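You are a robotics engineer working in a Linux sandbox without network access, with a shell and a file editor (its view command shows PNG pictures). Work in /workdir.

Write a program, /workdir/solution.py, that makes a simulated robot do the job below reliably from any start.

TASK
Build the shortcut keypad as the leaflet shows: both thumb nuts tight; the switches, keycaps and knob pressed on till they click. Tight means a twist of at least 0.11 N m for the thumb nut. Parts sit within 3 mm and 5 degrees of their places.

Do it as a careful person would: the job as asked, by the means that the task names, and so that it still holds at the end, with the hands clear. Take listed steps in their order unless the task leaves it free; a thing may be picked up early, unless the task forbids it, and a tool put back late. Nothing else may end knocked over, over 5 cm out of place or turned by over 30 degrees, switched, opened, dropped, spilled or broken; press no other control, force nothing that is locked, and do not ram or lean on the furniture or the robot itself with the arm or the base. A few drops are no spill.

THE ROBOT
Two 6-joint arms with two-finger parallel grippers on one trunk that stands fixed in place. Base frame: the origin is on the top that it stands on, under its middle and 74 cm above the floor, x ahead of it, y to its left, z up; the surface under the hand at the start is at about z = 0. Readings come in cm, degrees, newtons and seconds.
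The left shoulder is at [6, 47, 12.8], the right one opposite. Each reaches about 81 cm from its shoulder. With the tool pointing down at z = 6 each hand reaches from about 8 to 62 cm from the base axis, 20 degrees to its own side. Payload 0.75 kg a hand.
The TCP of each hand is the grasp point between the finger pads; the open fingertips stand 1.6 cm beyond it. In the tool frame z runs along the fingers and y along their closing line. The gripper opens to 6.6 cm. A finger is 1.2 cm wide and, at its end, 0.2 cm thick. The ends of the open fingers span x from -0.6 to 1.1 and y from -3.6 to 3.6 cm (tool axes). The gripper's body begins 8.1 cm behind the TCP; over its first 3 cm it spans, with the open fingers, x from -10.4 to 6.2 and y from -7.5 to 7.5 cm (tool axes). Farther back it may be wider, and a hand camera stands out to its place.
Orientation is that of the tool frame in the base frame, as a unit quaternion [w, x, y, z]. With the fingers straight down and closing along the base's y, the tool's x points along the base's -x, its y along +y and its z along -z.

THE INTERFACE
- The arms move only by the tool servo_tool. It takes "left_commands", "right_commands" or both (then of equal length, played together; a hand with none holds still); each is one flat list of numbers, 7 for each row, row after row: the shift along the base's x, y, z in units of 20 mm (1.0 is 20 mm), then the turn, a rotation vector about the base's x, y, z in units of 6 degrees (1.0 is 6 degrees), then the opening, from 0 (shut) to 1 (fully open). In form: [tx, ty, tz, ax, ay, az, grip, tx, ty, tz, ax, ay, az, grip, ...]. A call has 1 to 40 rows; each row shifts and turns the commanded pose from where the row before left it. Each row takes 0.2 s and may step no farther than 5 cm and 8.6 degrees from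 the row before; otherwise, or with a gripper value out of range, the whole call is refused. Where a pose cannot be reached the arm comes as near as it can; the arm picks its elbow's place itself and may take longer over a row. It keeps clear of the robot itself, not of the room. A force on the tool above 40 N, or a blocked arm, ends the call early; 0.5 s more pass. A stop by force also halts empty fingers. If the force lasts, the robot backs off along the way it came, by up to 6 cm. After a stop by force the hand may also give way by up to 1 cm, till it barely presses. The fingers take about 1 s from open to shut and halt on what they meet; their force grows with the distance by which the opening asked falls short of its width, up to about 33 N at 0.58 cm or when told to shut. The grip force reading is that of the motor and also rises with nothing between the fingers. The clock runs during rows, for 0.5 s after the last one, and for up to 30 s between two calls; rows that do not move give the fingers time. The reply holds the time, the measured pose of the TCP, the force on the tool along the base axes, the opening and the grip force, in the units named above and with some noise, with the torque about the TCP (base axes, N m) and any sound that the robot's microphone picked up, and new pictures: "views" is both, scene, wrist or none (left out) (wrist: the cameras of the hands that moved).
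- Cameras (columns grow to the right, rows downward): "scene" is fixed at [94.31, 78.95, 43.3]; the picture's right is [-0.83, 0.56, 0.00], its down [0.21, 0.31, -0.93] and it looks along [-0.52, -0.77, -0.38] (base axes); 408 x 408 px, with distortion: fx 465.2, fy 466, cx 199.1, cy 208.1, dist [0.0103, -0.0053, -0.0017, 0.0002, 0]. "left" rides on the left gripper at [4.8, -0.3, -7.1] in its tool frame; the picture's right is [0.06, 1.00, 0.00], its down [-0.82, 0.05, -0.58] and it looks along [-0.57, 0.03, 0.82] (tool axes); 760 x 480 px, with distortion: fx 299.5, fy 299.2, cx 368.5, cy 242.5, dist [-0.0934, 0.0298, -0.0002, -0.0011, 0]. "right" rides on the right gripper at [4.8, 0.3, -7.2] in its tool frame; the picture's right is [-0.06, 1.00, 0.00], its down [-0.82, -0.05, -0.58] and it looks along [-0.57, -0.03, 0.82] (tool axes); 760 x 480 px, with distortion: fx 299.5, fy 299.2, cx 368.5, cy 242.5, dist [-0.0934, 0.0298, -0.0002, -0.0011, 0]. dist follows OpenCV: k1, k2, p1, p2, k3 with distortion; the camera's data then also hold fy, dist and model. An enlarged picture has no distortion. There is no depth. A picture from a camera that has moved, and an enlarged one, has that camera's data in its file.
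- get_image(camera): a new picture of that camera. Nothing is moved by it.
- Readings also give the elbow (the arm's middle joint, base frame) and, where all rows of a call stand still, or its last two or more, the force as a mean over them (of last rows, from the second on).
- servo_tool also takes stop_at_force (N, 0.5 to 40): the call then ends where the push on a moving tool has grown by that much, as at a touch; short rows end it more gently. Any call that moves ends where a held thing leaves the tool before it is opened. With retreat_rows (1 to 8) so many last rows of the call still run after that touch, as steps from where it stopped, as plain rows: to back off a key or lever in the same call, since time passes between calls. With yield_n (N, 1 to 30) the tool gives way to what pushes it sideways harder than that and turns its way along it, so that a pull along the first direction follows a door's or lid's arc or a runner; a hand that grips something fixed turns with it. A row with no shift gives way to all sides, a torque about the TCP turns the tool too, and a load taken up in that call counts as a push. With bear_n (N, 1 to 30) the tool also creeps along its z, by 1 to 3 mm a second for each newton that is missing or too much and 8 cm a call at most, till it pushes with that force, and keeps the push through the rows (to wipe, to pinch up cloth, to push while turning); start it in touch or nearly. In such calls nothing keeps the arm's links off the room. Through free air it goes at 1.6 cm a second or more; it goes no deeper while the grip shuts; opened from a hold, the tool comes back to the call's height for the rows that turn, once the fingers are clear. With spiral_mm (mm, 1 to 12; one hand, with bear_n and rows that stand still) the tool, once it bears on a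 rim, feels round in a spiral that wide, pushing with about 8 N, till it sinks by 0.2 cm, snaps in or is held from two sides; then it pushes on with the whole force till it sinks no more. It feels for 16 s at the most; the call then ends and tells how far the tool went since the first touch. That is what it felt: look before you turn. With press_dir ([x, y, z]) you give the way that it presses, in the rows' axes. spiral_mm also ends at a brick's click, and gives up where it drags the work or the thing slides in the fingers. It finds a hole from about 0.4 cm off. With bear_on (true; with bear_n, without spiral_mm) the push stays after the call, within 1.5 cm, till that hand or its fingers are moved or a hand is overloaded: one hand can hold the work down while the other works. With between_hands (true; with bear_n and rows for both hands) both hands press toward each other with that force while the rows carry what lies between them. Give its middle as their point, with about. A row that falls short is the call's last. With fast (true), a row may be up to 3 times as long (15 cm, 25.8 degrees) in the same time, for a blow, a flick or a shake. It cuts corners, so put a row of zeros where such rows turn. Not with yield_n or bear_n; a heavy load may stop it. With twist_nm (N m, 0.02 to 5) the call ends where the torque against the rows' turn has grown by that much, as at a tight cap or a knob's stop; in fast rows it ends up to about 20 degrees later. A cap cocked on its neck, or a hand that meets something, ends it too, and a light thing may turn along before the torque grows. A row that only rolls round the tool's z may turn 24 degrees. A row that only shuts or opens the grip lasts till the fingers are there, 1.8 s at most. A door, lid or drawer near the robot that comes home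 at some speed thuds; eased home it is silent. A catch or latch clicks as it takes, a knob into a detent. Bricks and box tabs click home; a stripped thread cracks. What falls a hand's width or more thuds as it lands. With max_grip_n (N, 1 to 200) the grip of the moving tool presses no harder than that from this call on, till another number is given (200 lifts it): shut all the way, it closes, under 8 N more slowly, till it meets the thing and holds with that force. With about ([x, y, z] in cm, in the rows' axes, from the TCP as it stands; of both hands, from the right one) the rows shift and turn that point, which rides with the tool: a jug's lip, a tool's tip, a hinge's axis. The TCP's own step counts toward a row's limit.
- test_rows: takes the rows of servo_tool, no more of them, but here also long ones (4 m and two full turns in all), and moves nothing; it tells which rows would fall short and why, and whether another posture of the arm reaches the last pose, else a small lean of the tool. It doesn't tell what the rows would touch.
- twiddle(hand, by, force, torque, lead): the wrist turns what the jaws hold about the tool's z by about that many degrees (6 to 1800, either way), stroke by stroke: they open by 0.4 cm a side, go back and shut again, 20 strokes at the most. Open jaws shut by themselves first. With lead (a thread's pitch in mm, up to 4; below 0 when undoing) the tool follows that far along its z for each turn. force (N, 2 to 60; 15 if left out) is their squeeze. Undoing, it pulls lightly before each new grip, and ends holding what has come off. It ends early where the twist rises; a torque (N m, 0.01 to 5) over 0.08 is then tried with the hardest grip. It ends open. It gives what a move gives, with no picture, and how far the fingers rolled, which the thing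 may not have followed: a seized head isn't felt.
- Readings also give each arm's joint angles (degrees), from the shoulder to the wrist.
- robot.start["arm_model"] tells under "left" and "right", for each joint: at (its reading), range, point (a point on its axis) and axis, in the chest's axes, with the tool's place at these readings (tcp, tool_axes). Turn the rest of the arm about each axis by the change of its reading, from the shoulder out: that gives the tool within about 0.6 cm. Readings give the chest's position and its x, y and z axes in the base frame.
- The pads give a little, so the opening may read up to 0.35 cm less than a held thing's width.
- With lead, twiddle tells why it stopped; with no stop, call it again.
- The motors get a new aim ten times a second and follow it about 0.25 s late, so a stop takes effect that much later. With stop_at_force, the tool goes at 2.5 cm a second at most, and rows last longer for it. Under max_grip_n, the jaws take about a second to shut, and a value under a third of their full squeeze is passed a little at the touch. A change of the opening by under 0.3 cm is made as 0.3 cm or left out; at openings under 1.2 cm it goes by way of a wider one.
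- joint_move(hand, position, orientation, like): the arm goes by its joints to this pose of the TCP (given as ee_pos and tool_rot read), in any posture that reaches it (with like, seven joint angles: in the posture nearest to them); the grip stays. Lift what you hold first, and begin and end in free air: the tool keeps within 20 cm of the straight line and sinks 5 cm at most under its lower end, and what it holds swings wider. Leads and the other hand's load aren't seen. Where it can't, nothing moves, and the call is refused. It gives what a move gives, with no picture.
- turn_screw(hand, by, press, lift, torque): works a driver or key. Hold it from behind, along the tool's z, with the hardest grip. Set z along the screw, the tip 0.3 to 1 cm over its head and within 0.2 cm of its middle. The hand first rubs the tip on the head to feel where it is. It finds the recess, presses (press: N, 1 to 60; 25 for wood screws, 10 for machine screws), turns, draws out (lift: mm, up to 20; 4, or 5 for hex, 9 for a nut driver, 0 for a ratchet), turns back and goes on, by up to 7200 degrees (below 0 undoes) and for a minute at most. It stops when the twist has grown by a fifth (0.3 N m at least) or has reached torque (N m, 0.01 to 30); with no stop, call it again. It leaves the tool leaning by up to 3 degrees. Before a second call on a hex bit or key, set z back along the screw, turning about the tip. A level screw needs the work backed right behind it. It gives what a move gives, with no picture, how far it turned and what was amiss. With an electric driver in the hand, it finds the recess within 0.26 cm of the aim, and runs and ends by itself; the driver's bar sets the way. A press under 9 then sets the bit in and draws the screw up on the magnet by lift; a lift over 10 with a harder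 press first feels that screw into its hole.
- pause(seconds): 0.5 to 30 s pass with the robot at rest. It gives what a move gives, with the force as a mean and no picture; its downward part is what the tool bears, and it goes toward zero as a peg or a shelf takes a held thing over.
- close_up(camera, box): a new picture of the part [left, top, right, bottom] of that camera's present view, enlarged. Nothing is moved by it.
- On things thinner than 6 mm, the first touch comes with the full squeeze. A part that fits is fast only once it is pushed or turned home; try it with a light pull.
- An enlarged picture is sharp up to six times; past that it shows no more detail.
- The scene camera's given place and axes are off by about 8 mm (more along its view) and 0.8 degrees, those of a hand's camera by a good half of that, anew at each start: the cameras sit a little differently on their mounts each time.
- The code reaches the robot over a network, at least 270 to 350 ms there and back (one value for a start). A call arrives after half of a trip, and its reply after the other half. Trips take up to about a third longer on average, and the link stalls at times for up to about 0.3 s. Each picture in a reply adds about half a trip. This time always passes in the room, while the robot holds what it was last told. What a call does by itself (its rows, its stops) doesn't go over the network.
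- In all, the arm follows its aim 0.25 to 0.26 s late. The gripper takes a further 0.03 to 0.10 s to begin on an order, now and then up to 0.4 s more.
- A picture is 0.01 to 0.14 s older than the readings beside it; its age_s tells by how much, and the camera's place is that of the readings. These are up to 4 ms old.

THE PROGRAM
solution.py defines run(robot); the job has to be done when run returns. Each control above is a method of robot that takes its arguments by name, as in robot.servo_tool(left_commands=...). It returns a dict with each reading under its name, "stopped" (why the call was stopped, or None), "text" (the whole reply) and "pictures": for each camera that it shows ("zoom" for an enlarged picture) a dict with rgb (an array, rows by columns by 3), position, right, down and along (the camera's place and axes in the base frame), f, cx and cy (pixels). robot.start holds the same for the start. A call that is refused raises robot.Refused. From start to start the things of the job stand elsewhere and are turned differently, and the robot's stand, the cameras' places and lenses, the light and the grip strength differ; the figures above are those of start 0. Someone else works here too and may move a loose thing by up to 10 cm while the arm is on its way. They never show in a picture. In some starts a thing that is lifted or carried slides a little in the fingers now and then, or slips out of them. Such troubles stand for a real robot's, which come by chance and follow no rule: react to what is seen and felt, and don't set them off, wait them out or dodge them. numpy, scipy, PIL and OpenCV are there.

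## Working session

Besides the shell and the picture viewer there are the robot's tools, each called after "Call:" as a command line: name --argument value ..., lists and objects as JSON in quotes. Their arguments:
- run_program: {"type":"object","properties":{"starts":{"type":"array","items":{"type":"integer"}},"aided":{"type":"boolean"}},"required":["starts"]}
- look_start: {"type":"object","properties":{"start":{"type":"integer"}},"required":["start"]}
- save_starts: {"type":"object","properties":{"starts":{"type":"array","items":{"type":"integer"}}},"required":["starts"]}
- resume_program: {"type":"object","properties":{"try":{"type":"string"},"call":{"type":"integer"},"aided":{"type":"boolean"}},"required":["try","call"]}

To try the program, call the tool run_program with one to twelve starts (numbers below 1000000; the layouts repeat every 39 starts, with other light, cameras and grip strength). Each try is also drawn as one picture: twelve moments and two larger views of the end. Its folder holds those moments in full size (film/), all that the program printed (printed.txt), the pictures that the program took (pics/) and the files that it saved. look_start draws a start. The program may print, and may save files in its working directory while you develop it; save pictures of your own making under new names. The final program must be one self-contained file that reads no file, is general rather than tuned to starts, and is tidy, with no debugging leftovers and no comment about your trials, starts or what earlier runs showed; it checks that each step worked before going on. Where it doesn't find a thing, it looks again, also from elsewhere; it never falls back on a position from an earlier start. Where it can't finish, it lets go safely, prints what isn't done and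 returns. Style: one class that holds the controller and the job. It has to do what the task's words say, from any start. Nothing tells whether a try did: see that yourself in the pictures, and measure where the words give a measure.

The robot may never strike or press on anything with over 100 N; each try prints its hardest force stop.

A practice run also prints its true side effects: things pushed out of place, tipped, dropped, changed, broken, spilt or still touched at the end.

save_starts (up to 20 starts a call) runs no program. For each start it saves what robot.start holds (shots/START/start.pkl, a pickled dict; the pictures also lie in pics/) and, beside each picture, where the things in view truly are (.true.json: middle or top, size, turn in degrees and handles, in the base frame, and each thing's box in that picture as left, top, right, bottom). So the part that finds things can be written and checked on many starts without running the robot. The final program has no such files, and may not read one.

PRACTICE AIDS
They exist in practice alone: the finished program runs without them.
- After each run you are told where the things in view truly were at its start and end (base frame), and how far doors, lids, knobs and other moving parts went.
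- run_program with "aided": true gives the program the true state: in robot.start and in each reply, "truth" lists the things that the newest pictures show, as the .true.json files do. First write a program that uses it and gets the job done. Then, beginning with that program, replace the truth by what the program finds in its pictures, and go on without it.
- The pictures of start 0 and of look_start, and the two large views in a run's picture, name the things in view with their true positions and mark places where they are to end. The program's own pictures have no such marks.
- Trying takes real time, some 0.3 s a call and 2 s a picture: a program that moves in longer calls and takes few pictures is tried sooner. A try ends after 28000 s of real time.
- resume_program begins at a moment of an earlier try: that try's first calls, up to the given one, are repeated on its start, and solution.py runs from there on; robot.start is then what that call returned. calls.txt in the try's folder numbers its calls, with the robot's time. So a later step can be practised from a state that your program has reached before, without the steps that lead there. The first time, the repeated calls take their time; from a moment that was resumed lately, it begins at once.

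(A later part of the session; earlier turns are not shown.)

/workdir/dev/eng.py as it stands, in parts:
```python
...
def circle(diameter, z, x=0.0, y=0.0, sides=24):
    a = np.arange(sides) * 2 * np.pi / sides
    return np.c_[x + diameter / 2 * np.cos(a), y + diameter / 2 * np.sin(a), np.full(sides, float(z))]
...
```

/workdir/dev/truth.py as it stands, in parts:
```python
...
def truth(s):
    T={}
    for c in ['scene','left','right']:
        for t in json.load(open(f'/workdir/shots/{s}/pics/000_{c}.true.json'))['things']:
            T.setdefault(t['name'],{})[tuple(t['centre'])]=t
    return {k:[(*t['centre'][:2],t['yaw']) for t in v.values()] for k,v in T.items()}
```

```bash
cd /workdir; cat dev/eng.py
```

```text
from types import SimpleNamespace as Record
import cv2, numpy as np, pickle
from scipy.spatial import ConvexHull
from scipy.spatial.transform import Rotation

FAST=[0]
def pose(position=(0, 0, 0), rotation=None):
    T = np.eye(4)
    T[:3, 3] = position
    if rotation is not None:
        T[:3, :3] = rotation
    return T
def turn(vector):
    return Rotation.from_rotvec(vector).as_matrix()
def flat(x, y, z, yaw=0.0):
    return pose((x, y, z), turn((0, 0, np.radians(yaw))))
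def carry(T, points):
    return np.asarray(points, float) @ T[:3, :3].T + T[:3, 3]
def between(A, B):
    D = np.linalg.inv(A) @ B
    return np.r_[D[:3, 3], Rotation.from_matrix(D[:3, :3]).as_rotvec()]
def step(T, d): return T @ pose(d[:3], turn(d[3:]))
def oblong(length, width, z, x=0.0, y=0.0):
    return np.array([(x + a * length / 2, y + b * width / 2, z) for a, b in ((1, 1), (-1, 1), (-1, -1), (1, -1))])
def circle(diameter, z, x=0.0, y=0.0, sides=24):
    a = np.arange(sides) * 2 * np.pi / sides
    return np.c_[x + diameter / 2 * np.cos(a), y + diameter / 2 * np.sin(a), np.full(sides, float(z))]
def rounded(length, width, radius, z):
    c = circle(2 * radius, z, sides=16); c=carry(flat(0,0,0,11.25),c)
    return c + np.sign(c) * (length / 2 - radius, width / 2 - radius, 0)

def solid(paint, *rings, creases=False, hollow=False, silent=False):
    points = np.vstack(rings)
    if FAST[0]: return Record(points=points)
    hull = ConvexHull(points)
    edges = []
    for i, (corners, neighbours) in enumerate(zip(hull.simplices, hull.neighbors)):
        for k, j in enumerate(neighbours):
            if i < j and hull.equations[i, :3] @ hull.equations[j, :3] < 0.9999:
                a, b = np.delete(corners, k)
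                edges.append((points[a], points[b], hull.equations[i, :3], hull.equations[j, :3], points.mean(0), (a,b,0)))
    return Record(paint=paint, planes=np.unique(hull.equations.round(5), axis=0), edges=np.array(edges)[:0 if silent else None], creases=creases, points=points, hollow=hollow)

def mark(paint, ring, hole=False):
    if FAST[0]: return Record(points=ring)
    middle, up = ring.mean(0), np.array([0, 0, 1.0])
    edges = [(a, b, up, 0 * up, a + b - middle if hole else middle,(i,(i+1)%len(ring),0)) for i,(a, b) in enumerate(zip(ring, np.roll(ring, -1, 0)))]
    return Record(paint=paint, planes=None, edges=np.array(edges), creases=False, points=ring)

HUES = dict(purple=(268, 30), green=(140, 35), red=(0, 17), yellow=(47, 14), blue=(200, 25), orange=(26, 12), brass=(40, 22))
def likeness(paint, hsv):
    hue, sat, value = hsv[..., 0], hsv[..., 1], hsv[..., 2]
    if paint in HUES:
        middle, span = HUES[paint]
        off = np.abs((hue - middle + 180) % 360 - 180)
        return np.clip(2.5 - 1.5 * off / span, 0, 1) * np.clip((sat - 0.22) / 0.15, 0, 1) * np.clip(value / 0.06 - 1, 0, 1)
    if paint == 'dark':
        return -1.4 * np.log(value + 0.03)
    plain = np.clip((0.36 - sat) / 0.15, 0, 1)
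    if paint == 'grey':
        return plain * np.clip(value / 0.1 - 1, 0, 1)
    return 2 * np.log(value * (1 - sat) + 0.05)

def view(picture):
    rgb = cv2.GaussianBlur(picture['rgb'].astype(np.float32) / 255, (0, 0), 0.7)
    K = np.array([[picture['f'], 0, picture['cx']], [0, picture.get('fy', picture['f']), picture['cy']], [0, 0, 1]])
    axes = np.array([picture['right'], picture['down'], picture['along']], float).T
    return Record(rgb=rgb, hsv=cv2.cvtColor(rgb, cv2.COLOR_RGB2HSV), K=K, dist=np.array(picture.get('dist', np.zeros(5)), float),
                  pose=pose(picture['position'], Rotation.from_matrix(axes).as_matrix()), maps={})
def paint_map(v, paint):
    if paint not in v.maps:
        v.maps[paint] = likeness(paint, v.hsv).astype(np.float32)
    return v.maps[paint]
def project(v, points):
    x, y = (points[:, :2] / np.maximum(points[:, 2:], 0.3)).T
    k1, k2, p1, p2, k3 = v.dist
    r = np.minimum(x * x + y * y, 4)
    s = 1 + r * (k1 + r * (k2 + r * k3))
    return np.c_[x * s + 2 * p1 * x * y + p2 * (r + 2 * x * x), y * s + p1 * (r + 2 * y * y) + 2 * p2 * x * y] * np.diag(v.K)[:2] + v.K[:2, 2]
def rays(v, pixels):
    crit=(cv2.TERM_CRITERIA_COUNT,12,0)
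    flat_ = cv2.undistortPointsIter(np.asarray(pixels, float).reshape(-1, 1, 2), v.K, v.dist,None,None,crit)[:, 0]
    return np.c_[flat_, np.ones(len(flat_))]
def lookup(image, at):
    at = at.astype(np.float32)
    return cv2.remap(image, at[..., 0], at[..., 1], cv2.INTER_LINEAR, borderMode=cv2.BORDER_REPLICATE)

def first_hits(directions, bodies):
    """bodies: (shape, pose in camera). depth, body index, paint of the first solid each ray meets."""
    depth = np.full(len(directions), np.inf); owner = np.full(len(directions), -1); paint = np.full(len(directions), '', 'U8')
    for index, (shape, T) in enumerate(bodies):
        local, eye = directions @ T[:3, :3], -T[:3, 3] @ T[:3, :3]
        for piece in shape:
            if piece.planes is None: continue
            slope = local @ piece.planes[:, :3].T + 1e-12
            t = -(piece.planes[:, :3] @ eye + piece.planes[:, 3]) / slope
            enter, leave = np.where(slope < 0, t, 0).max(1), np.where(slope > 0, t, np.inf).min(1)
            surface = leave if piece.hollow else enter
            hit = (enter < leave) & (surface < depth)
            depth[hit], owner[hit], paint[hit] = surface[hit], index, piece.paint
    return depth, owner, paint

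def outline(v, bodies, others=(), spacing=5.0):
    """visible edge samples, camera frame"""
    rows, paints = [], []
    for index, (shape, T) in enumerate(bodies):
        eye = -T[:3, 3] @ T[:3, :3]
        for pi,piece in enumerate(shape):
            a, b, n1, n2, inner, ids = piece.edges.transpose(1, 0, 2)
            front1, front2 = ((eye - a) * n1).sum(1) > 0, ((eye - a) * n2).sum(1) > 0
            crease = front1 & front2 & piece.creases & ((n1 * n2).sum(1) < 0.95)
            use = (front1 != front2) | crease
            a, b, inner, crease, ids = carry(T, a[use]), carry(T, b[use]), carry(T, inner[use]), crease[use], ids[use]
            count = np.clip(np.linalg.norm(project(v, a) - project(v, b), axis=1) / spacing, 1, 80).astype(int)
            k = np.repeat(np.arange(len(a)), count)
            t = (np.arange(len(k)) - np.repeat(np.cumsum(count) - count, count) + 0.5) / count[k]
            kind = np.where(crease[k], 2, int(piece.planes is None))
            rows.append(np.c_[a[k] + t[:, None] * (b - a)[k], (b - a)[k], inner[k], np.full(len(k), index), kind, np.full(len(k),pi), ids[k,:2], t])
            paints += [piece.paint] * len(k)
    rows, paints = np.vstack(rows), np.array(paints)
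    at = project(v, rows[:, :3])
    height, width = v.rgb.shape[:2]
    keep = (rows[:, 2] > 1) & (at > 4).all(1) & (at < (width - 5, height - 5)).all(1)
    rows, paints, at = rows[keep], paints[keep], at[keep]
    if not len(rows): return None
    point, owner, kind = rows[:, :3], rows[:, 9].astype(int), rows[:, 10]
    tangent = project(v, point + 1e-3 * rows[:, 3:6]) - at
    normal = tangent[:, ::-1] * (1, -1) / (np.linalg.norm(tangent, axis=1, keepdims=True) + 1e-12)
    normal *= np.sign(((at - project(v, point + 1e-3 * (rows[:, 6:9] - point))) * normal).sum(1))[:, None]
    depth, whose, paint = (h.reshape(3, -1) for h in first_hits(rays(v, np.vstack([at - 2.5 * normal, at, at + 3 * normal])), [*bodies, *others]))
    keep = (depth[1] > point[:, 2] - 0.05) & (whose[0] == owner) & ((depth[2] > point[:, 2] - 0.05) | (whose[2] == owner))
    keep &= (kind > 0) | ((paint[0] == paints) & (paint[2] != paints))
    if not keep.any(): return None
    return Record(point=point[keep], at=at[keep], normal=normal[keep], paint=paints[keep], crease=kind[keep] == 2, owner=owner[keep], ids=rows[keep,11:])

def by_paint(v, samples, at):
    found = np.zeros(at.shape[:-1], np.float32)
    for paint in set(samples.paint):
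        rows = samples.paint == paint
        found[rows] = lookup(paint_map(v, paint), at[rows])
    return found

def best_shift(v, samples, reach):
    grid = np.arange(-20, 21) * reach / 20
    shifts = np.stack(np.meshgrid(grid, grid), -1).reshape(-1, 2)
    at, gap = samples.at[:, None] + shifts, (2 + reach / 12) * samples.normal[:, None]
    score = np.clip(by_paint(v, samples, at - gap) - by_paint(v, samples, at + gap),-1,1)[~samples.crease].mean(0)
    score = cv2.GaussianBlur(score.reshape(41, 41), (0, 0), 1).ravel()
    return shifts[np.argmax(score - 0.04 * (shifts ** 2).sum(1) / reach ** 2)]

def edge_offsets(v, samples, reach):
    s = np.arange(-reach - 2.5, reach + 2.51, 0.5)
    at = samples.at[:, None] + s[:, None] * samples.normal[:, None]
    side = 1.5 * samples.normal[:, None, ::-1] * (1, -1)
    rgb = (lookup(v.rgb, at - side) + lookup(v.rgb, at) + lookup(v.rgb, at + side)) / 3
    like = by_paint(v, samples, at)
    slope = np.linalg.norm(rgb[:, 6:-2] - rgb[:, 2:-6], axis=2)
    middle = slope[:, 1:-1]
    drop = np.where(samples.crease[:, None], 0.5 * (reach < 5), np.minimum(like[:, :-10] - like[:, 10:], 1))
    score = np.sqrt(middle) * drop * (middle >= slope[:, :-2]) * (middle > slope[:, 2:]) * (1 - 0.5 * (s[5:-5] / reach) ** 2)
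    k, rows = score.argmax(1), np.arange(len(score))
    left, peak, right = slope[rows, k], slope[rows, k + 1], slope[rows, k + 2]
    offset = s[5 + k] + 0.25 * np.clip((left - right) / (left - 2 * peak + right - 1e-9), -1, 1)
    return offset, np.clip(score[rows, k] / 0.2, 0, 1) * (score[rows, k] > 0.04)

def fit(v, group, start, spread, others=(), search=0, prior=None, reaches=(12, 8, 5, 3, 2.5, 2)):
    """group: (shape, pose in group frame); start: group frame in camera frame; spread: prior sigma (cm, deg) in the group's axes"""
    prior = start if prior is None else prior
    stiffness = np.diag(1 / np.r_[spread[:3], np.radians(spread[3:])] ** 2)
    T, share = start, 0.0
    for reach in ([0] if search else []) + list(reaches):
        samples = outline(v, [(shape, T @ place) for shape, place in group], others)
        if samples is None:
            return Record(pose=start, share=0.0, count=0, samples=None)
        if reach:
            offset, trust = edge_offsets(v, samples, reach)
        else:
            offset, trust = samples.normal @ best_shift(v, samples, search), np.ones(len(samples.at))
        goal = samples.at + offset[:, None] * samples.normal
        local = carry(np.linalg.inv(T), samples.point)
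        scale = max(reach / 3, 0.6) if reach else 4
        for _ in range(5):
            def miss(T): return ((project(v, carry(T, local)) - goal) * samples.normal).sum(1)
            r = miss(T)
            J = np.array([(miss(step(T, d)) - r) / 1e-4 for d in np.eye(6) * 1e-4]).T
            weight = trust / (1 + (r / scale) ** 2) ** (2 if 0<reach<5 else 1 if reach else 0) / (2 * scale) ** 2
            H = J.T * weight @ J + stiffness
            T = step(T, -np.linalg.solve(H, J.T @ (weight * r) + stiffness @ between(prior, T)))
    good = (trust > 0) & (np.abs(miss(T)) < 1.2)
    samples.goal, samples.good, samples.trust = goal, good, trust
    return Record(pose=T, share=good[~samples.crease].mean(), count=int(good.sum()), samples=samples, sigma=np.sqrt(np.diag(np.linalg.inv(H))), rms=np.sqrt((miss(T)[good]**2).mean()) if good.any() else 9)

def draw(v, *fits, scale=1):
    im = cv2.resize((v.rgb[..., ::-1] * 255).astype(np.uint8),None,fx=scale,fy=scale,interpolation=cv2.INTER_CUBIC)
    for f in fits:
        s = getattr(f,'samples',f)
        if s is None: continue
        for i, p in enumerate(s.at):
            g = s.good[i] if hasattr(s,'good') else True
            cv2.circle(im, tuple((((p+.5)*scale-.5) * 16).round().astype(int)), 14, (0, 255, 255) if g else (0, 0, 255), -1, cv2.LINE_AA, 4)
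    return im
def ground(v, pixels, z, T=None):
    T=v.pose if T is None else T
    d=rays(v,pixels)@T[:3,:3].T
    return T[:3,3]+d*((z-T[2,3])/d[:,2])[:,None]
def rectify(v,T,z,xr,yr,res=60):
    X,Y=np.meshgrid(np.arange(xr[0],xr[1],1/res),np.arange(yr[1],yr[0],-1/res))
    at=project(v,carry(T,np.c_[X.ravel(),Y.ravel(),np.full(X.size,z)])).reshape(*X.shape,2)
    im=(lookup(v.rgb,at)[...,::-1]*255).astype(np.uint8).copy()
    for x in range(int(np.ceil(xr[0])),int(xr[1])+1):
        u=int((x-xr[0])*res); cv2.line(im,(u,0),(u,8),(0,0,255)); cv2.putText(im,str(x),(u-4,22),0,.4,(0,0,255))
    for y in range(int(np.ceil(yr[0])),int(yr[1])+1):
        u=int((yr[1]-y)*res); cv2.line(im,(0,u),(8,u),(0,0,255)); cv2.putText(im,str(y),(10,u+4),0,.4,(0,0,255))
    return im
def tool_pose(l,h):
    q=l[h+'_tool_rot'];return pose(l[h+'_ee_pos'],Rotation.from_quat([q[1],q[2],q[3],q[0]]).as_matrix())
inv=np.linalg.inv
np.set_printoptions(precision=3,suppress=True,linewidth=200)
def finger(side):
    tip, root = oblong(1.0, 0.175, 1.6, 0.333, 0.08), oblong(4.96, 2.61, -5.4, -0.29, 2.025)
    knuckle = np.array([(x, y, z) for x in (-3, 2.3) for y, z in ((1.3, -1.2), (4, -2), (5, -7), (1.3, -7))])
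    return [solid('dark', np.vstack([tip, root]) * (1, side, 1))], [solid('dark', knuckle * (1, side, 1))]
FING={s:finger(s) for s in(-1,1)}
def jaws(T,o): return [(p,T@pose((0,s*o/2,0))) for s in(-1,1) for p in FING[s]]
def calib(v,nom,o):
    g=[(FING[s][0],pose((0,s*o/2,0))) for s in(-1,1)]
    T=nom
    for search in (36,0):
        f=fit(v,g,T,np.array([.5,.5,.7,.4,.4,.4]),[(FING[s][1],T@pose((0,s*o/2,0))) for s in(-1,1)],search=search,prior=nom,reaches=(16,12,8,5) if search else (5,3,2)); T=f.pose
    return f
```

```bash
cd /workdir; cat dev/core0.py; cat dev/kin.py; cat dev/truth.py; cat dev/grid.py
```

```text
import numpy as np, pickle
from scipy.spatial.transform import Rotation as Ro
SH={'left':np.array([6,47,12.8]),'right':np.array([6,-47,12.8])}
DOWN=np.diag([-1.,1,-1])
def Rz(a): c,s=np.cos(a),np.sin(a); return np.array([[c,-s,0],[s,c,0],[0,0,1]])
def Ry(a): c,s=np.cos(a),np.sin(a); return np.array([[c,0,s],[0,1,0],[-s,0,c]])
def tool(yaw,tilt=0):
    # camera looks toward azimuth yaw; tilt>0: fingers point backwards (camera looks more steeply down)
    return Rz(np.radians(yaw))@Ry(np.radians(tilt))@DOWN
def chain(h,q):
    R=Rz(q[0]);p=SH[h].copy();P=[p,p];A=[np.array([0,0,1.]),R[:,1]]
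    R=R@Ry(q[1]);p=p+R@[5.955,0,30];P.append(p);A.append(R[:,1])
    R=R@Ry(q[2]);p=p+R@[0,0,30];P.append(p);A.append(R[:,2])
    R=R@Rz(q[3]);P.append(p);A.append(R[:,1])
    R=R@Ry(q[4]);P.append(p);A.append(R[:,2])
    R=R@Rz(q[5]);p=p+R@[0,0,19.97]
    return p,R,np.array(P),np.array(A)
def ik(h,p,R):
    w=p-19.97*R[:,2]-SH[h]
    q0=np.arctan2(w[1],w[0]);r=np.hypot(w[0],w[1]);d=np.linalg.norm(w)
    L=np.hypot(5.955,30);off=np.arctan2(5.955,30)
    b=np.arccos(np.clip((d*d-L*L-900)/(60*L),-1,1))
    q1=np.arctan2(r,w[2])-np.arctan2(30*np.sin(b),L+30*np.cos(b))-off;q2=b+off
    M=(Rz(q0)@Ry(q1+q2)).T@R
    return np.array([q0,q1,q2,np.arctan2(M[1,2],M[0,2]),np.arccos(M[2,2]),np.arctan2(M[2,1],-M[2,0])])
class X:
    def __init__(s,robot):
        s.r=robot; s.last=robot.start; s.log=[]
        s.cmd={h:s.pose(h) for h in('left','right')}; s.grip={'left':1,'right':1}
    def pose(s,h):
        q=s.last[h+'_tool_rot']
        return np.array(s.last[h+'_ee_pos']),Ro.from_quat([q[1],q[2],q[3],q[0]]).as_matrix()
    def move(s,h,p,R=None,grip=None,n=None,still=0,**kw):
        p0,R0=s.cmd[h]; p=np.array(p,float); R=R0 if R is None else R
        if grip is not None: s.grip[h]=grip
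        d=p-p0; w=Ro.from_matrix(R@R0.T).as_rotvec(degrees=True)
        n=n or int(max(1,np.ceil(np.linalg.norm(d)/2.5),np.ceil(np.linalg.norm(w)/8)))
        row=list(d/n/2)+list(w/n/6)+[s.grip[h]]
        s.last=s.r.servo_tool(**{h+'_commands':[float(v) for v in row]*n+([0]*6+[s.grip[h]])*still},**kw)
        s.cmd[h]=(p,R)
        pm,Rm=s.pose(h)
        print(h,'t',s.last['t'],'cmd',p.round(2),'err',(pm-p).round(2),Ro.from_matrix(Rm@R.T).as_rotvec(degrees=True).round(1),s.last[h+'_joint angles'],s.last['stopped'])
        s.log.append(dict({k:v for k,v in s.last.items() if k!='pictures'},hand=h,cmd=(p,R)))
    def shot(s,h,tag,box=None):
        r=s.r.get_image(camera=h) if box is None else s.r.close_up(camera=h,box=box)
        pic=list(r['pictures'].values())[0]
        s.log.append(dict({k:v for k,v in s.last.items() if k!='pictures'},hand=h,cmd=s.cmd.get(h),tag=tag,pic=pic,keys=list(r.keys())))
    def save(s): pickle.dump(s.log,open('log.pkl','wb'))
import numpy as np, pickle
from scipy.spatial.transform import Rotation as Ro
SH={'left':np.array([6,47,12.8]),'right':np.array([6,-47,12.8])}
def Rz(a): c,s=np.cos(a),np.sin(a); return np.array([[c,-s,0],[s,c,0],[0,0,1]])
def Ry(a): c,s=np.cos(a),np.sin(a); return np.array([[c,0,s],[0,1,0],[-s,0,c]])
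def chain(h,q):
    R=Rz(q[0]);p=SH[h].copy();P=[p,p];A=[np.array([0,0,1.]),R[:,1]]
    R=R@Ry(q[1]);p=p+R@[5.955,0,30];P.append(p);A.append(R[:,1])
    R=R@Ry(q[2]);p=p+R@[0,0,30];P.append(p);A.append(R[:,2])
    R=R@Rz(q[3]);P.append(p);A.append(R[:,1])
    R=R@Ry(q[4]);P.append(p);A.append(R[:,2])
    R=R@Rz(q[5]);p=p+R@[0,0,19.97]
    return p,R,np.array(P),np.array(A)
def ik(h,p,R):
    w=p-19.97*R[:,2]-SH[h]
    q0=np.arctan2(w[1],w[0]);r=np.hypot(w[0],w[1]);d=np.linalg.norm(w)
    L=np.hypot(5.955,30);off=np.arctan2(5.955,30)
    b=np.arccos(np.clip((d*d-L*L-900)/(60*L),-1,1))
    q1=np.arctan2(r,w[2])-np.arctan2(30*np.sin(b),L+30*np.cos(b))-off;q2=b+off
    M=(Rz(q0)@Ry(q1+q2)).T@R
    return np.array([q0,q1,q2,np.arctan2(M[1,2],M[0,2]),np.arccos(M[2,2]),np.arctan2(M[2,1],-M[2,0])])
def jac(h,q):
    p,R,P,A=chain(h,q)
    return np.vstack([np.cross(A,p-P).T,A.T])
def pose(l,h):
    q=l[h+'_tool_rot'];return np.array(l[h+'_ee_pos']),Ro.from_quat([q[1],q[2],q[3],q[0]]).as_matrix()
import json,numpy as np
def truth(s):
    T={}
    for c in ['scene','left','right']:
        for t in json.load(open(f'/workdir/shots/{s}/pics/000_{c}.true.json'))['things']:
            T.setdefault(t['name'],{})[tuple(t['centre'])]=t
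    return {k:[(*t['centre'][:2],t['yaw']) for t in v.values()] for k,v in T.items()}
import sys,cv2,numpy as np,glob
# usage: grid.py cols scale files...
cols=int(sys.argv[1]); sc=float(sys.argv[2]); fs=sys.argv[3:]
ims=[cv2.imread(f) for f in fs]
ims=[cv2.resize(i,None,fx=sc,fy=sc,interpolation=cv2.INTER_AREA if sc<1 else cv2.INTER_CUBIC) for i in ims]
H=max(i.shape[0] for i in ims);W=max(i.shape[1] for i in ims)
M=np.zeros((H*((len(ims)+cols-1)//cols),W*cols,3),np.uint8)
for k,i in enumerate(ims):
    cv2.putText(i,fs[k].split('/')[-1][:-4],(4,14),0,0.5,(255,255,0),1)
    M[k//cols*H:k//cols*H+i.shape[0],k%cols*W:k%cols*W+i.shape[1]]=i
cv2.imwrite('/workdir/dev/m.png',M)
```

```bash
cd /workdir; cat dev/t5.py dev/t6.py dev/t7.py dev/t8.py; cat shots/0/pics/000_scene.true.json | head -c 3500; ls runs/005_start1 runs/005_start1/pics | head -30
```

```text
from ba import *
def model(P):
    p=Record(**P)
    plate=[solid('white',oblong(20.4,p.pw,p.pz),oblong(20.4,p.pw,1.7))]+[mark('white',oblong(p.cut,p.cut,1.7,x),True) for x in (p.k0,p.k0+p.pitch,p.k0+2*p.pitch,p.k0+3*p.pitch,p.enc)]+[mark('white',circle(p.hd,1.7,s*p.hx,p.hy,12),True) for s in(-1,1)]
    board=[solid('green',oblong(p.bl,p.bw,p.bz0),oblong(p.bl,p.bw,p.bz1))]+[mark('green',circle(p.bhd,p.bz1,s*p.bhx,p.bhy,12),True) for s in(-1,1)]+[mark('green',circle(p.sd,p.bz1,p.k0+i*p.pitch,0,8),True) for i in range(4)]
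    board+=[solid('grey',oblong(p.es,p.es,p.bz1,p.benc),oblong(p.es,p.es,p.ez,p.benc)),solid('grey',circle(.6,p.ez,p.benc,0,12),circle(.6,3.1,p.benc,0,12))]
    weight=[solid('brass',oblong(p.wl,p.ww,.45),oblong(p.wl,p.ww,p.wz))]
    tray=[solid('grey',rounded(p.tl-2*p.fl,p.tw-2*p.fl,p.tr,0),rounded(p.tl,p.tw,p.tr,p.tz),hollow=True)]
    return [(plate,flat(0,0,0)),(board,flat(p.bx,p.by,0,p.ba)),(weight,flat(p.wx,p.wy,0,p.wa)),(tray,flat(p.tx,p.ty,0,p.ta))]
P=dict(pw=5.4,pz=1.3,cut=1.44,k0=-5.4,pitch=2.4,enc=5.1,hd=.7,hx=8.6,hy=.5,bl=19.2,bw=4.4,bz0=1.22,bz1=1.38,bhd=.7,bhx=8.6,bhy=.5,sd=.5,es=1.2,benc=5.1,ez=2.0,wl=11,ww=1.6,wz=1.45,tl=24,tw=21,fl=.3,tr=1.5,tz=1.2,bx=0,by=-7.2,ba=0,wx=0,wy=-13.2,wa=0,tx=0,ty=-6.4,ta=0)
W=flat(39.5,-27.9,0,90)
obs=mk([2,4,6,8,10,12,14,16,18,20,22,24,27,30,33,36,39,42,45,48,51,54,62],W)
import sys
o=obs[6];f=fit(o['v'],model(P)[:3],o['T'],np.array([2,2,2,5,5,5.]),o['others'],search=40,reaches=(20,12,8,5,3))
print(carry(np.eye(4),ground(o['v'],np.array([[257,165],[265,410],[440,32],[470,430],[620,190],[613,410]]),1.2,inv(f.pose))))
P=ba(model,P,list(P),obs,iters=5)
pickle.dump(report(obs,W),open('errA.pkl','wb'))
show(obs,[0,6,7,11])
from ba import *
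def block(paint,x0,x1,y0,y1,z0,z1,**k): return solid(paint,oblong(x1-x0,y1-y0,z0,(x0+x1)/2,(y0+y1)/2),oblong(x1-x0,y1-y0,z1,(x0+x1)/2,(y0+y1)/2),**k)
def model(P):
    p=Record(**P);a,b=20.38/2,p.w/2
    c=[block('purple',-a,a,-b,b,p.z0,p.fz)]
    for s in(-1,1):
        c+=[block('purple',s*a,s*(a-p.t),-b,b,p.z0,p.h,creases=True)]
        for u in(-1,1):
            c+=[block('purple',s*p.n,s*(a-p.t),u*b,u*(b-p.t),p.z0,p.h,creases=True),block('purple',s*p.px0,s*p.px1,u*p.py,u*(p.py+p.pt),p.fz,p.ph,creases=True)]
        c+=[block('purple',s*p.px1,s*(p.px1+p.pt),-p.py-p.pt,p.py+p.pt,p.fz,p.ph,creases=True)]
        c+=[solid('purple',circle(p.pd,p.fz,s*p.hx,p.hy,12),circle(p.pd,p.pz,s*p.hx,p.hy,12),creases=False),mark('purple',circle(p.pd,p.pz,s*p.hx,p.hy,12))]
        c[-1].creases=True
        c+=[solid('grey',circle(p.sd,p.pz,s*p.hx,p.hy,12),circle(p.sd,p.sz0,s*p.hx,p.hy,12),circle(p.td,p.sz,s*p.hx,p.hy,12))]
    return [(c,np.eye(4))]
P=dict(w=5.38,z0=0.03,fz=.3,t=.3,h=1.8,n=1.5,px0=3.7,px1=5.6,py=.9,pt=.25,ph=.7,pd=1.2,pz=1.4,hx=8.6,hy=.5,sd=.6,sz0=3.0,td=.35,sz=3.2)
W=flat(43.8,-1.9,0,89)
obs=mk([65,67,69,71,72,74,76,78,80,81,83,134,136,137,57,60],W)
for o in obs:
    if L[o['i']]['tag']=='zoom': o['T']=None
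G=model(P)
prev=None
for o in obs:
    if o['T'] is not None:
        o['T']=fit(o['v'],G,o['T'],np.array([2,2,2,4,4,4.]),o['others'],search=50,reaches=(25,20,12,8,5,3)).pose;prev=o['T']
    else: o['T']=prev
    o['search']=10
obs=obs[:-2]
P=ba(model,P,[k for k in P if k!='z0'],obs,iters=6)
report(obs,W)
show(obs,[1,4,9,13])
from ba import *
def model(P):
    p=Record(**P);G=[]
    for i,c in enumerate(['yellow','blue','red','green']):
        G.append(([solid(c,oblong(p.cw,p.cw,0),oblong(p.cw,p.cw,p.ch0),oblong(p.ct,p.ct,p.ch),creases=True)],flat(p.cx+(i-1.5)*p.cp,p.cy,.45)))
    for i in range(4):
        G.append(([solid('dark',oblong(p.sb,p.sb,0),oblong(p.sb,p.sb,p.s0)),solid('dark',oblong(p.sw,p.sw,p.s0),oblong(p.sw,p.sw,p.s1),oblong(p.st,p.st,p.s2),creases=True),mark('red',oblong(p.rw,p.rw,p.s3)),solid('red',oblong(.4,.4,p.s2),oblong(.4,.4,1.5),silent=True)],flat(p.sx+(i-1.5)*p.cp,p.sy,.45)))
    for i in range(2):
        G.append(([solid('dark',circle(p.nd,0),circle(p.nd,p.nh))],flat(p.nx+i*p.np,p.ny,.45)))
    G.append(([solid('orange',circle(p.kd,0),circle(p.kd,p.k1),circle(p.kt,p.kh))],flat(p.kx,p.ky,.45)))
    G.append(([solid('grey',rounded(p.tl-.6,p.tw-.6,p.tr,0),rounded(p.tl,p.tw,p.tr,p.tz),hollow=True)],np.eye(4)))
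    return G
P=dict(cw=1.8,ch0=.8,ct=1.5,ch=1.2,cx=0,cp=5,cy=6.6,sb=1.36,s0=.5,sw=1.56,s1=.86,st=1.3,s2=1.14,rw=.7,s3=1.15,sx=0,sy=.75,nd=2.45,nh=1.2,nx=-7.1,np=6.5,ny=-5.2,kd=2.35,k1=1.5,kt=2.1,kh=1.7,kx=6.5,ky=-5.2,tl=24,tw=22,tr=1.27,tz=1.16)
W=flat(48,24,0,93)
obs=mk([96,98,100,102,104,105,107,108,110,111,113,116,119,128,129],W)
G=model(P)
for o in obs:
    if L[o['i']]['tag']!='zoom':
        o['T']=fit(o['v'],G[:9],o['T'],np.array([2,2,2,4,4,4.]),o['others'],search=50,reaches=(25,20,12,8,5,3)).pose;prev=o['T']
    else: o['T']=prev
    o['search']=10
P=ba(model,P,['cy','np','sy','ny','ky','cx','sx','nx','kx'],[o for o in obs if L[o['i']]['tag']!='zoom'],iters=4)
for k,o in enumerate(obs):
    if L[o['i']]['tag']=='zoom': o['T']=obs[k-1]['T']
P=ba(model,P,[k for k in P if k not in('tr','tz','tl','tw','cp')],obs,iters=6,spread=np.array([.5,.5,.5,.5,.5,.5]))
report(obs,W)
show(obs,[5,9,14],3,.8)
from eng import *
from truth import truth
ims=[]
for s in (0,3,7,9,13,16):
    st=pickle.load(open(f'../shots/{s}/start.pkl','rb'));T=truth(s);v=view(st['pictures']['scene'])
    x,y,a=T['leaflet'][0];W=flat(x,y,0,a)
    im=cv2.resize(st['pictures']['scene']['rgb'][...,::-1],None,fx=1.5,fy=1.5,interpolation=cv2.INTER_CUBIC)
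    for lean,c in ((20,(0,0,255)),(27,(255,0,0))):
        d=-9.65+26.5*np.tan(np.radians(lean))
        P=project(v,carry(inv(v.pose)@W,[(-21,-9.65,0),(21,-9.65,0),(21,d,26.5),(-21,d,26.5)]))
        cv2.polylines(im,[(P*1.5).astype(np.int32)],True,c,1)
    ims.append(im)
cv2.imwrite('m.png',np.vstack([np.hstack(ims[:3]),np.hstack(ims[3:])]))
{"time_s": 0.0, "things": [{"name": "keypad case", "centre": [48.9, 7.2, 1.6], "size": [20.4, 5.4, 3.2], "yaw": 65.0, "tilt": 0, "foot_top_z": [0.0, 3.2], "box": [172, 218, 213, 275]}, {"name": "brass weight", "centre": [56.2, -17.9, 0.9], "size": [11.0, 1.6, 1.0], "yaw": 103.0, "tilt": 0, "foot_top_z": [0.4, 1.5], "box": [90, 206, 123, 223]}, {"name": "keypad board", "centre": [50.3, -19.2, 2.0], "size": [19.2, 4.4, 2.1], "yaw": 103.0, "tilt": 0, "foot_top_z": [1.0, 3.1], "box": [95, 194, 159, 219]}, {"name": "switch plate", "centre": [43.3, -20.8, 1.5], "size": [20.4, 5.4, 0.5], "yaw": 103.0, "tilt": 0, "foot_top_z": [1.2, 1.7], "box": [115, 185, 184, 211]}, {"name": "thumb nut", "centre": [60.2, 27.7, 1.1], "size": [2.5, 2.5, 1.4], "yaw": 100.0, "tilt": 0, "foot_top_z": [0.4, 1.8], "box": [193, 303, 210, 318]}, {"name": "thumb nut", "centre": [59.0, 34.1, 1.1], "size": [2.5, 2.5, 1.4], "yaw": 100.0, "tilt": 0, "foot_top_z": [0.4, 1.8], "box": [225, 321, 242, 337]}, {"name": "key switch", "centre": [54.4, 26.1, 1.2], "size": [1.6, 1.6, 1.5], "yaw": 100.0, "tilt": 0, "foot_top_z": [0.4, 1.9], "box": [219, 290, 233, 302]}, {"name": "key switch", "centre": [53.4, 31.0, 1.2], "size": [1.6, 1.6, 1.5], "yaw": 100.0, "tilt": 0, "foot_top_z": [0.4, 1.9], "box": [242, 302, 257, 314]}, {"name": "key switch", "centre": [52.5, 35.9, 1.2], "size": [1.6, 1.6, 1.5], "yaw": 100.0, "tilt": 0, "foot_top_z": [0.4, 1.9], "box": [267, 315, 282, 328]},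 {"name": "key switch", "centre": [51.6, 40.9, 1.2], "size": [1.6, 1.6, 1.5], "yaw": 100.0, "tilt": 0, "foot_top_z": [0.4, 1.9], "box": [295, 330, 311, 343]}, {"name": "red keycap", "centre": [46.8, 34.9, 1.0], "size": [1.8, 1.8, 1.2], "yaw": 100.0, "tilt": 0, "foot_top_z": [0.4, 1.6], "box": [289, 299, 305, 313]}, {"name": "yellow keycap", "centre": [48.7, 25.0, 1.0], "size": [1.8, 1.8, 1.2], "yaw": 100.0, "tilt": 0, "foot_top_z": [0.4, 1.6], "box": [241, 276, 256, 290]}, {"name": "green keycap", "centre": [45.9, 39.8, 1.0], "size": [1.8, 1.8, 1.2], "yaw": 100.0, "tilt": 0, "foot_top_z": [0.4, 1.6], "box": [317, 313, 334, 327]}, {"name": "blue keycap", "centre": [47.7, 30.0, 1.0], "size": [1.8, 1.8, 1.2], "yaw": 100.0, "tilt": 0, "foot_top_z": [0.4, 1.6], "box": [264, 288, 280, 301]}, {"name": "volume knob", "centre": [57.7, 41.0, 1.3], "size": [2.4, 2.4, 1.7], "yaw": 100.0, "tilt": 0, "foot_top_z": [0.4, 2.1], "box": [263, 341, 281, 362]}, {"name": "leaflet", "centre": [22.0, 9.6, 13.3], "size": [42.0, 19.3, 26.5], "yaw": 92.0, "tilt": 0, "foot_top_z": [0.0, 26.5], "box": [206, 93, 410, 272]}]}runs/005_start1:
calls.txt
film
film.png
log.pkl
pics
printed.txt
solution.py

runs/005_start1/pics:
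000_left.json
000_left.png
000_right.json
000_right.png
000_scene.json
000_scene.png
003_right.json
003_right.png
006_right.json
006_right.png
008_right.json
008_right.png
011_right.json
011_right.png
013_right.json
013_right.png
016_right.json
016_right.png
018_right.json
018_right.png
```

View /workdir/start0/pics/000_scene.png

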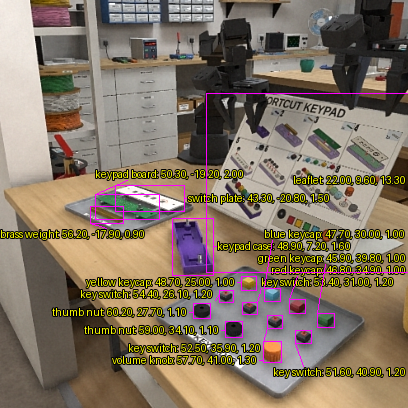

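View /workdir/start0/pics/000_right.png

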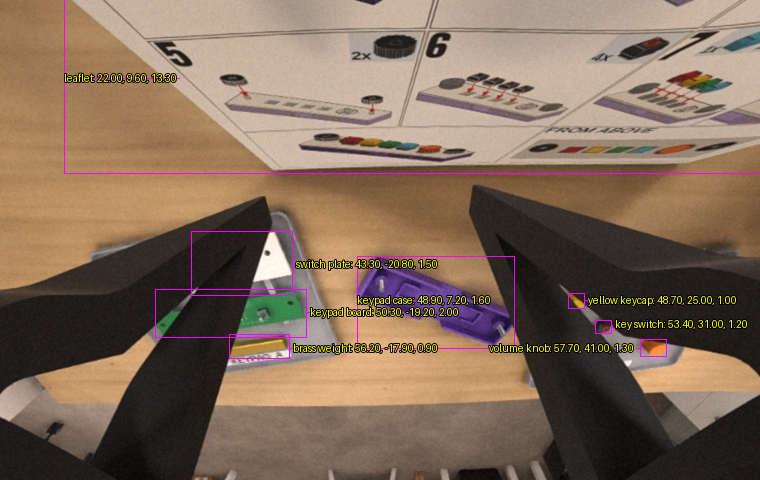

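```bash
cd /workdir/dev; cat > lay2.py <<'E'
from truth import truth
import numpy as np, cv2
def R2(a): a=np.radians(a); return np.array([[np.cos(a),-np.sin(a)],[np.sin(a),np.cos(a)]])
def layout(s):
    T=truth(s);L={}
    g=lambda n:np.array(T[n][0])
    L['case']=g('keypad case')
    p=g('switch plate');L['A']=np.r_[p[:2]-R2(p[2])@[0,6.38],p[2]]
    for n,o in (('volume knob',(6.5,-5.25)),('red keycap',(2.5,6.54)),('yellow keycap',(-7.5,6.54))):
        if n in T: k=g(n);L['B']=np.r_[k[:2]-R2(k[2])@o,k[2]];break
    L['leaf']=g('leaflet');L['T']=T
    return L
def box(c,l,w): return np.array([(l/2,w/2),(-l/2,w/2),(-l/2,-w/2),(l/2,-w/2)])@R2(c[2]).T+c[:2]
def px(p): p=np.array(p,float);return np.stack([(55-p[...,1])*2.6,(70-p[...,0])*2.6],-1).round().astype(np.int32)
def drawlay(L,s):
    im=np.full((170,286,3),255,np.uint8)
    for y in(47,-47): cv2.circle(im,tuple(map(int,px((6,y)))),int(57*2.6),(200,200,0))
    for n,l,w,c in(('case',20.4,5.4,(200,0,200)),('A',24,22,(90,90,90)),('B',24,22,(90,90,90)),('leaf',42,19.3,(0,150,0))): cv2.polylines(im,[px(box(L[n],l,w))],True,c)
    for n,v in L['T'].items():
        if n not in('leaflet','keypad case'):
            for p in v: cv2.circle(im,tuple(map(int,px(p[:2]))),2,(0,0,255) if 'nut' in n else (0,0,0),-1)
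    cv2.putText(im,str(s),(2,160),0,.5,(0,0,0));cv2.rectangle(im,(0,0),(285,169),(0,0,0))
    return im
if __name__=='__main__':
    ims=[drawlay(layout(s),s) for s in range(40)]
    cv2.imwrite('m.png',np.vstack([np.hstack(ims[i:i+5]) for i in range(0,40,5)]))
E
python3 lay2.py
```

```text
(no output)
```

View /workdir/dev/m.png

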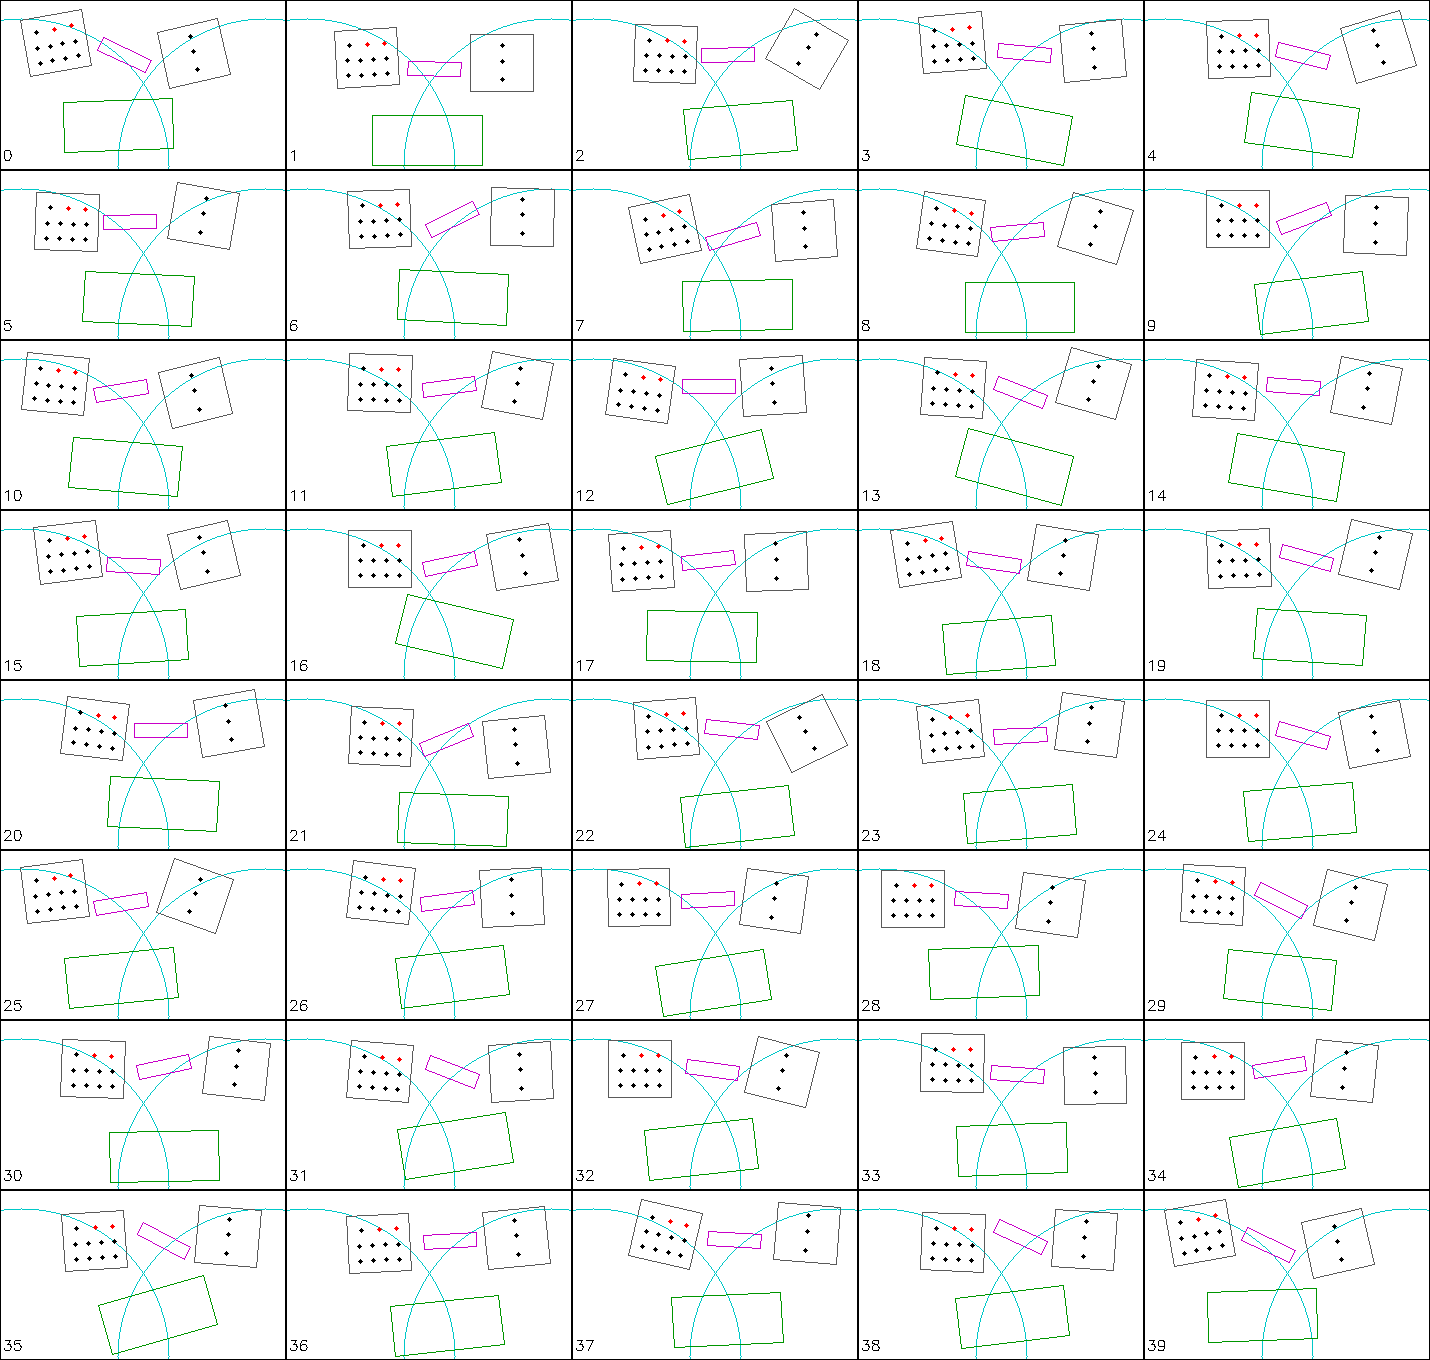

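```bash
cd /workdir; ls runs/005_start1/film runs/004_start0/film; cat runs/005_start1/printed.txt | tail -30 | cut -c1-250
```

```text
runs/004_start0/film:
00_0s.png
01_5s.png
02_17s.png
03_19s.png
04_30s.png
05_36s.png
06_46s.png
07_52s.png
08_63s.png
09_68s.png
10_82s.png
11_83s.png

runs/005_start1/film:
00_0s.png
01_16s.png
02_32s.png
03_43s.png
04_61s.png
05_73s.png
06_93s.png
07_104s.png
08_125s.png
09_141s.png
10_169s.png
11_187s.png
right t 90.0 cmd [ 42. -12.  14.] err [-0.16 -0.41  0.63] [-1.2 -0.5 -0.6] [36.7, 18.3, 0.0, 84.2, 20.7, 63.6, 120.1] None
right t 92.9 cmd [44. -3. 10.] err [ 0.   -0.46  0.45] [-1.8 -0.3 -0.3] [42.0, 33.7, 0.0, 68.6, 23.8, 59.7, 123.2] None
right t 95.2 cmd [44. -4.  7.] err [-0.07 -0.09  0.9 ] [-1.2 -0.6 -0.2] [41.4, 33.9, 0.0, 73.5, 25.6, 54.9, 119.8] None
right t 97.6 cmd [ 44. -10.   7.] err [-0.22  0.01 -1.34] [-2.1  1.2 -0.7] [37.5, 30.4, 0.0, 82.4, 22.7, 55.6, 117.4] None
right t 101.4 cmd [ 43. -10.   8.] err [-0.06 -0.37  0.36] [-0.  -0.4 -0.6] [44.9, 36.0, 0.0, 64.1, -0.3, 79.7, 90.6] None
right t 104.5 cmd [ 41. -10.   8.] err [ 0.06 -0.45 -1.41] [-1.1  1.4 -0.3] [46.1, 35.2, 0.0, 68.9, 0.2, 77.7, 46.4] None
right t 107.6 cmd [ 42. -12.   8.] err [-0.23 -0.17 -1.23] [-0.9  2.4 -0.1] [43.8, 34.0, 0.0, 70.7, 1.1, 77.7, -1.3] None
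right t 110.6 cmd [ 44. -12.   7.] err [-0.18 -0.13  0.53] [ 0.   1.9 -0.2] [42.2, 36.2, 0.0, 65.4, 1.3, 79.8, -47.8] None
right t 113.6 cmd [44. -6.  8.] err [-0.25 -0.39 -0.97] [-1.1  2.4  0.3] [41.5, 36.1, 0.0, 68.5, 17.2, 65.4, -54.2] None
right t 118.8 cmd [ 30. -45.  10.] err [-0.15 -0.13  0.32] [1.1 0.3 0.1] [3.6, -16.9, 0.0, 132.4, 1.2, 64.8, 2.9] None
right t 121.7 cmd [ 30. -45.  10.] err [-0.22 -0.17  0.31] [1.  0.5 0.1] [3.5, -16.9, 0.0, 132.5, 1.1, 64.9, 2.9] None
right t 124.7 cmd [ 30. -45.  10.] err [-0.26 -0.22  0.31] [0.9 0.6 0.1] [3.5, -17.0, 0.0, 132.6, 1.0, 65.0, 2.9] None
right t 127.6 cmd [ 30. -45.  10.] err [-0.29 -0.18  0.31] [1.  0.6 0. ] [3.5, -17.0, 0.0, 132.6, 1.2, 65.0, 2.9] None
right t 130.4 cmd [ 30. -45.  10.] err [-0.31 -0.21  0.33] [1.  0.6 0.1] [3.5, -17.1, 0.0, 132.6, 1.1, 65.0, 2.9] None
left t 133.8 cmd [42. 25. 20.] err [-0.47  0.13  0.08] [0.1 0.3 0.2] [31.6, 11.6, 0.0, 80.2, 0.1, 88.5, 31.7] None
left t 136.7 cmd [48. 24. 12.] err [-0.59  0.16  0.04] [0.2 0.3 0.2] [28.8, 24.8, 0.0, 75.8, 0.1, 79.8, 29.0] None
left t 140.9 cmd [43. 24. 12.] err [-0.18  0.23 -1.07] [ 1.9  1.4 -0.3] [32.1, 18.6, 0.0, 87.7, -0.9, 75.8, 122.1] None
left t 147.4 cmd [48. 24. 12.] err [-0.33  0.09 -0.13] [-0.3  1.5  0.1] [28.4, 25.8, 0.0, 74.5, 0.9, 80.8, -61.7] None
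left t 151.6 cmd [41.2 26.   5. ] err [-0.25  0.38 -0.94] [ 0.3  1.3 -0.1] [30.4, 18.7, 0.0, 101.9, 0.4, 60.8, 30.0] None
left t 154.4 cmd [44.2 26.   5. ] err [-0.61  0.32  0.01] [-0.3  0.1  0. ] [28.7, 20.8, 0.0, 96.5, 0.4, 62.7, 28.4] None
left t 157.2 cmd [47.  26.3  5. ] err [-0.47  0.2   0.  ] [-0.3  0.1  0. ] [26.7, 25.2, 0.0, 89.4, 0.4, 65.5, 26.5] None
left t 160.0 cmd [50.  26.3  5. ] err [-0.43  0.18 -0.02] [-0.3  0.2  0. ] [25.1, 30.1, 0.0, 81.0, 0.4, 69.0, 24.9] None
left t 162.8 cmd [53. 24.  5.] err [-0.49  0.49 -0.08] [-0.2  0.2 -0.1] [25.7, 37.2, 0.0, 68.7, 0.4, 74.3, 25.4] None
left t 165.6 cmd [56. 24.  5.] err [-0.48  0.23 -0.12] [-0.2  0.3 -0.1] [24.6, 43.8, 0.0, 56.8, 0.4, 79.6, 24.4] None
left t 168.8 cmd [52.6 31.   5. ] err [-0.39  0.09 -1.41] [ 0.2  1.8 -0.1] [18.8, 33.6, 0.0, 77.8, 0.5, 70.5, 18.5] None
left t 171.7 cmd [55.6 31.   5. ] err [-0.44  0.    0.  ] [-0.2  0.2 -0.1] [17.9, 37.2, 0.0, 68.5, 0.3, 74.5, 17.7] None
left t 175.3 cmd [44. 26.  5.] err [-0.24  0.18 -0.89] [0.6 0.9 0.1] [35.4, 13.0, 0.0, 114.6, -25.1, 35.4, 53.7] None
left t 178.3 cmd [50. 26.  5.] err [-0.34  0.17  0.1 ] [-0.3 -0.1 -0.2] [30.5, 19.1, 0.0, 103.1, -20.3, 37.5, 44.4] None
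left t 183.1 cmd [44. 12. 10.] err [-0.06  0.4   0.01] [-0.2  1.4  0.5] [41.9, 34.6, 0.0, 63.3, 1.1, 83.0, -47.7] None
left t 185.5 cmd [44.  7.  7.] err [-0.13  0.21  0.38] [-0.2  0.9  0. ] [42.1, 35.6, 0.0, 68.0, 12.8, 67.3, -51.8] None
```

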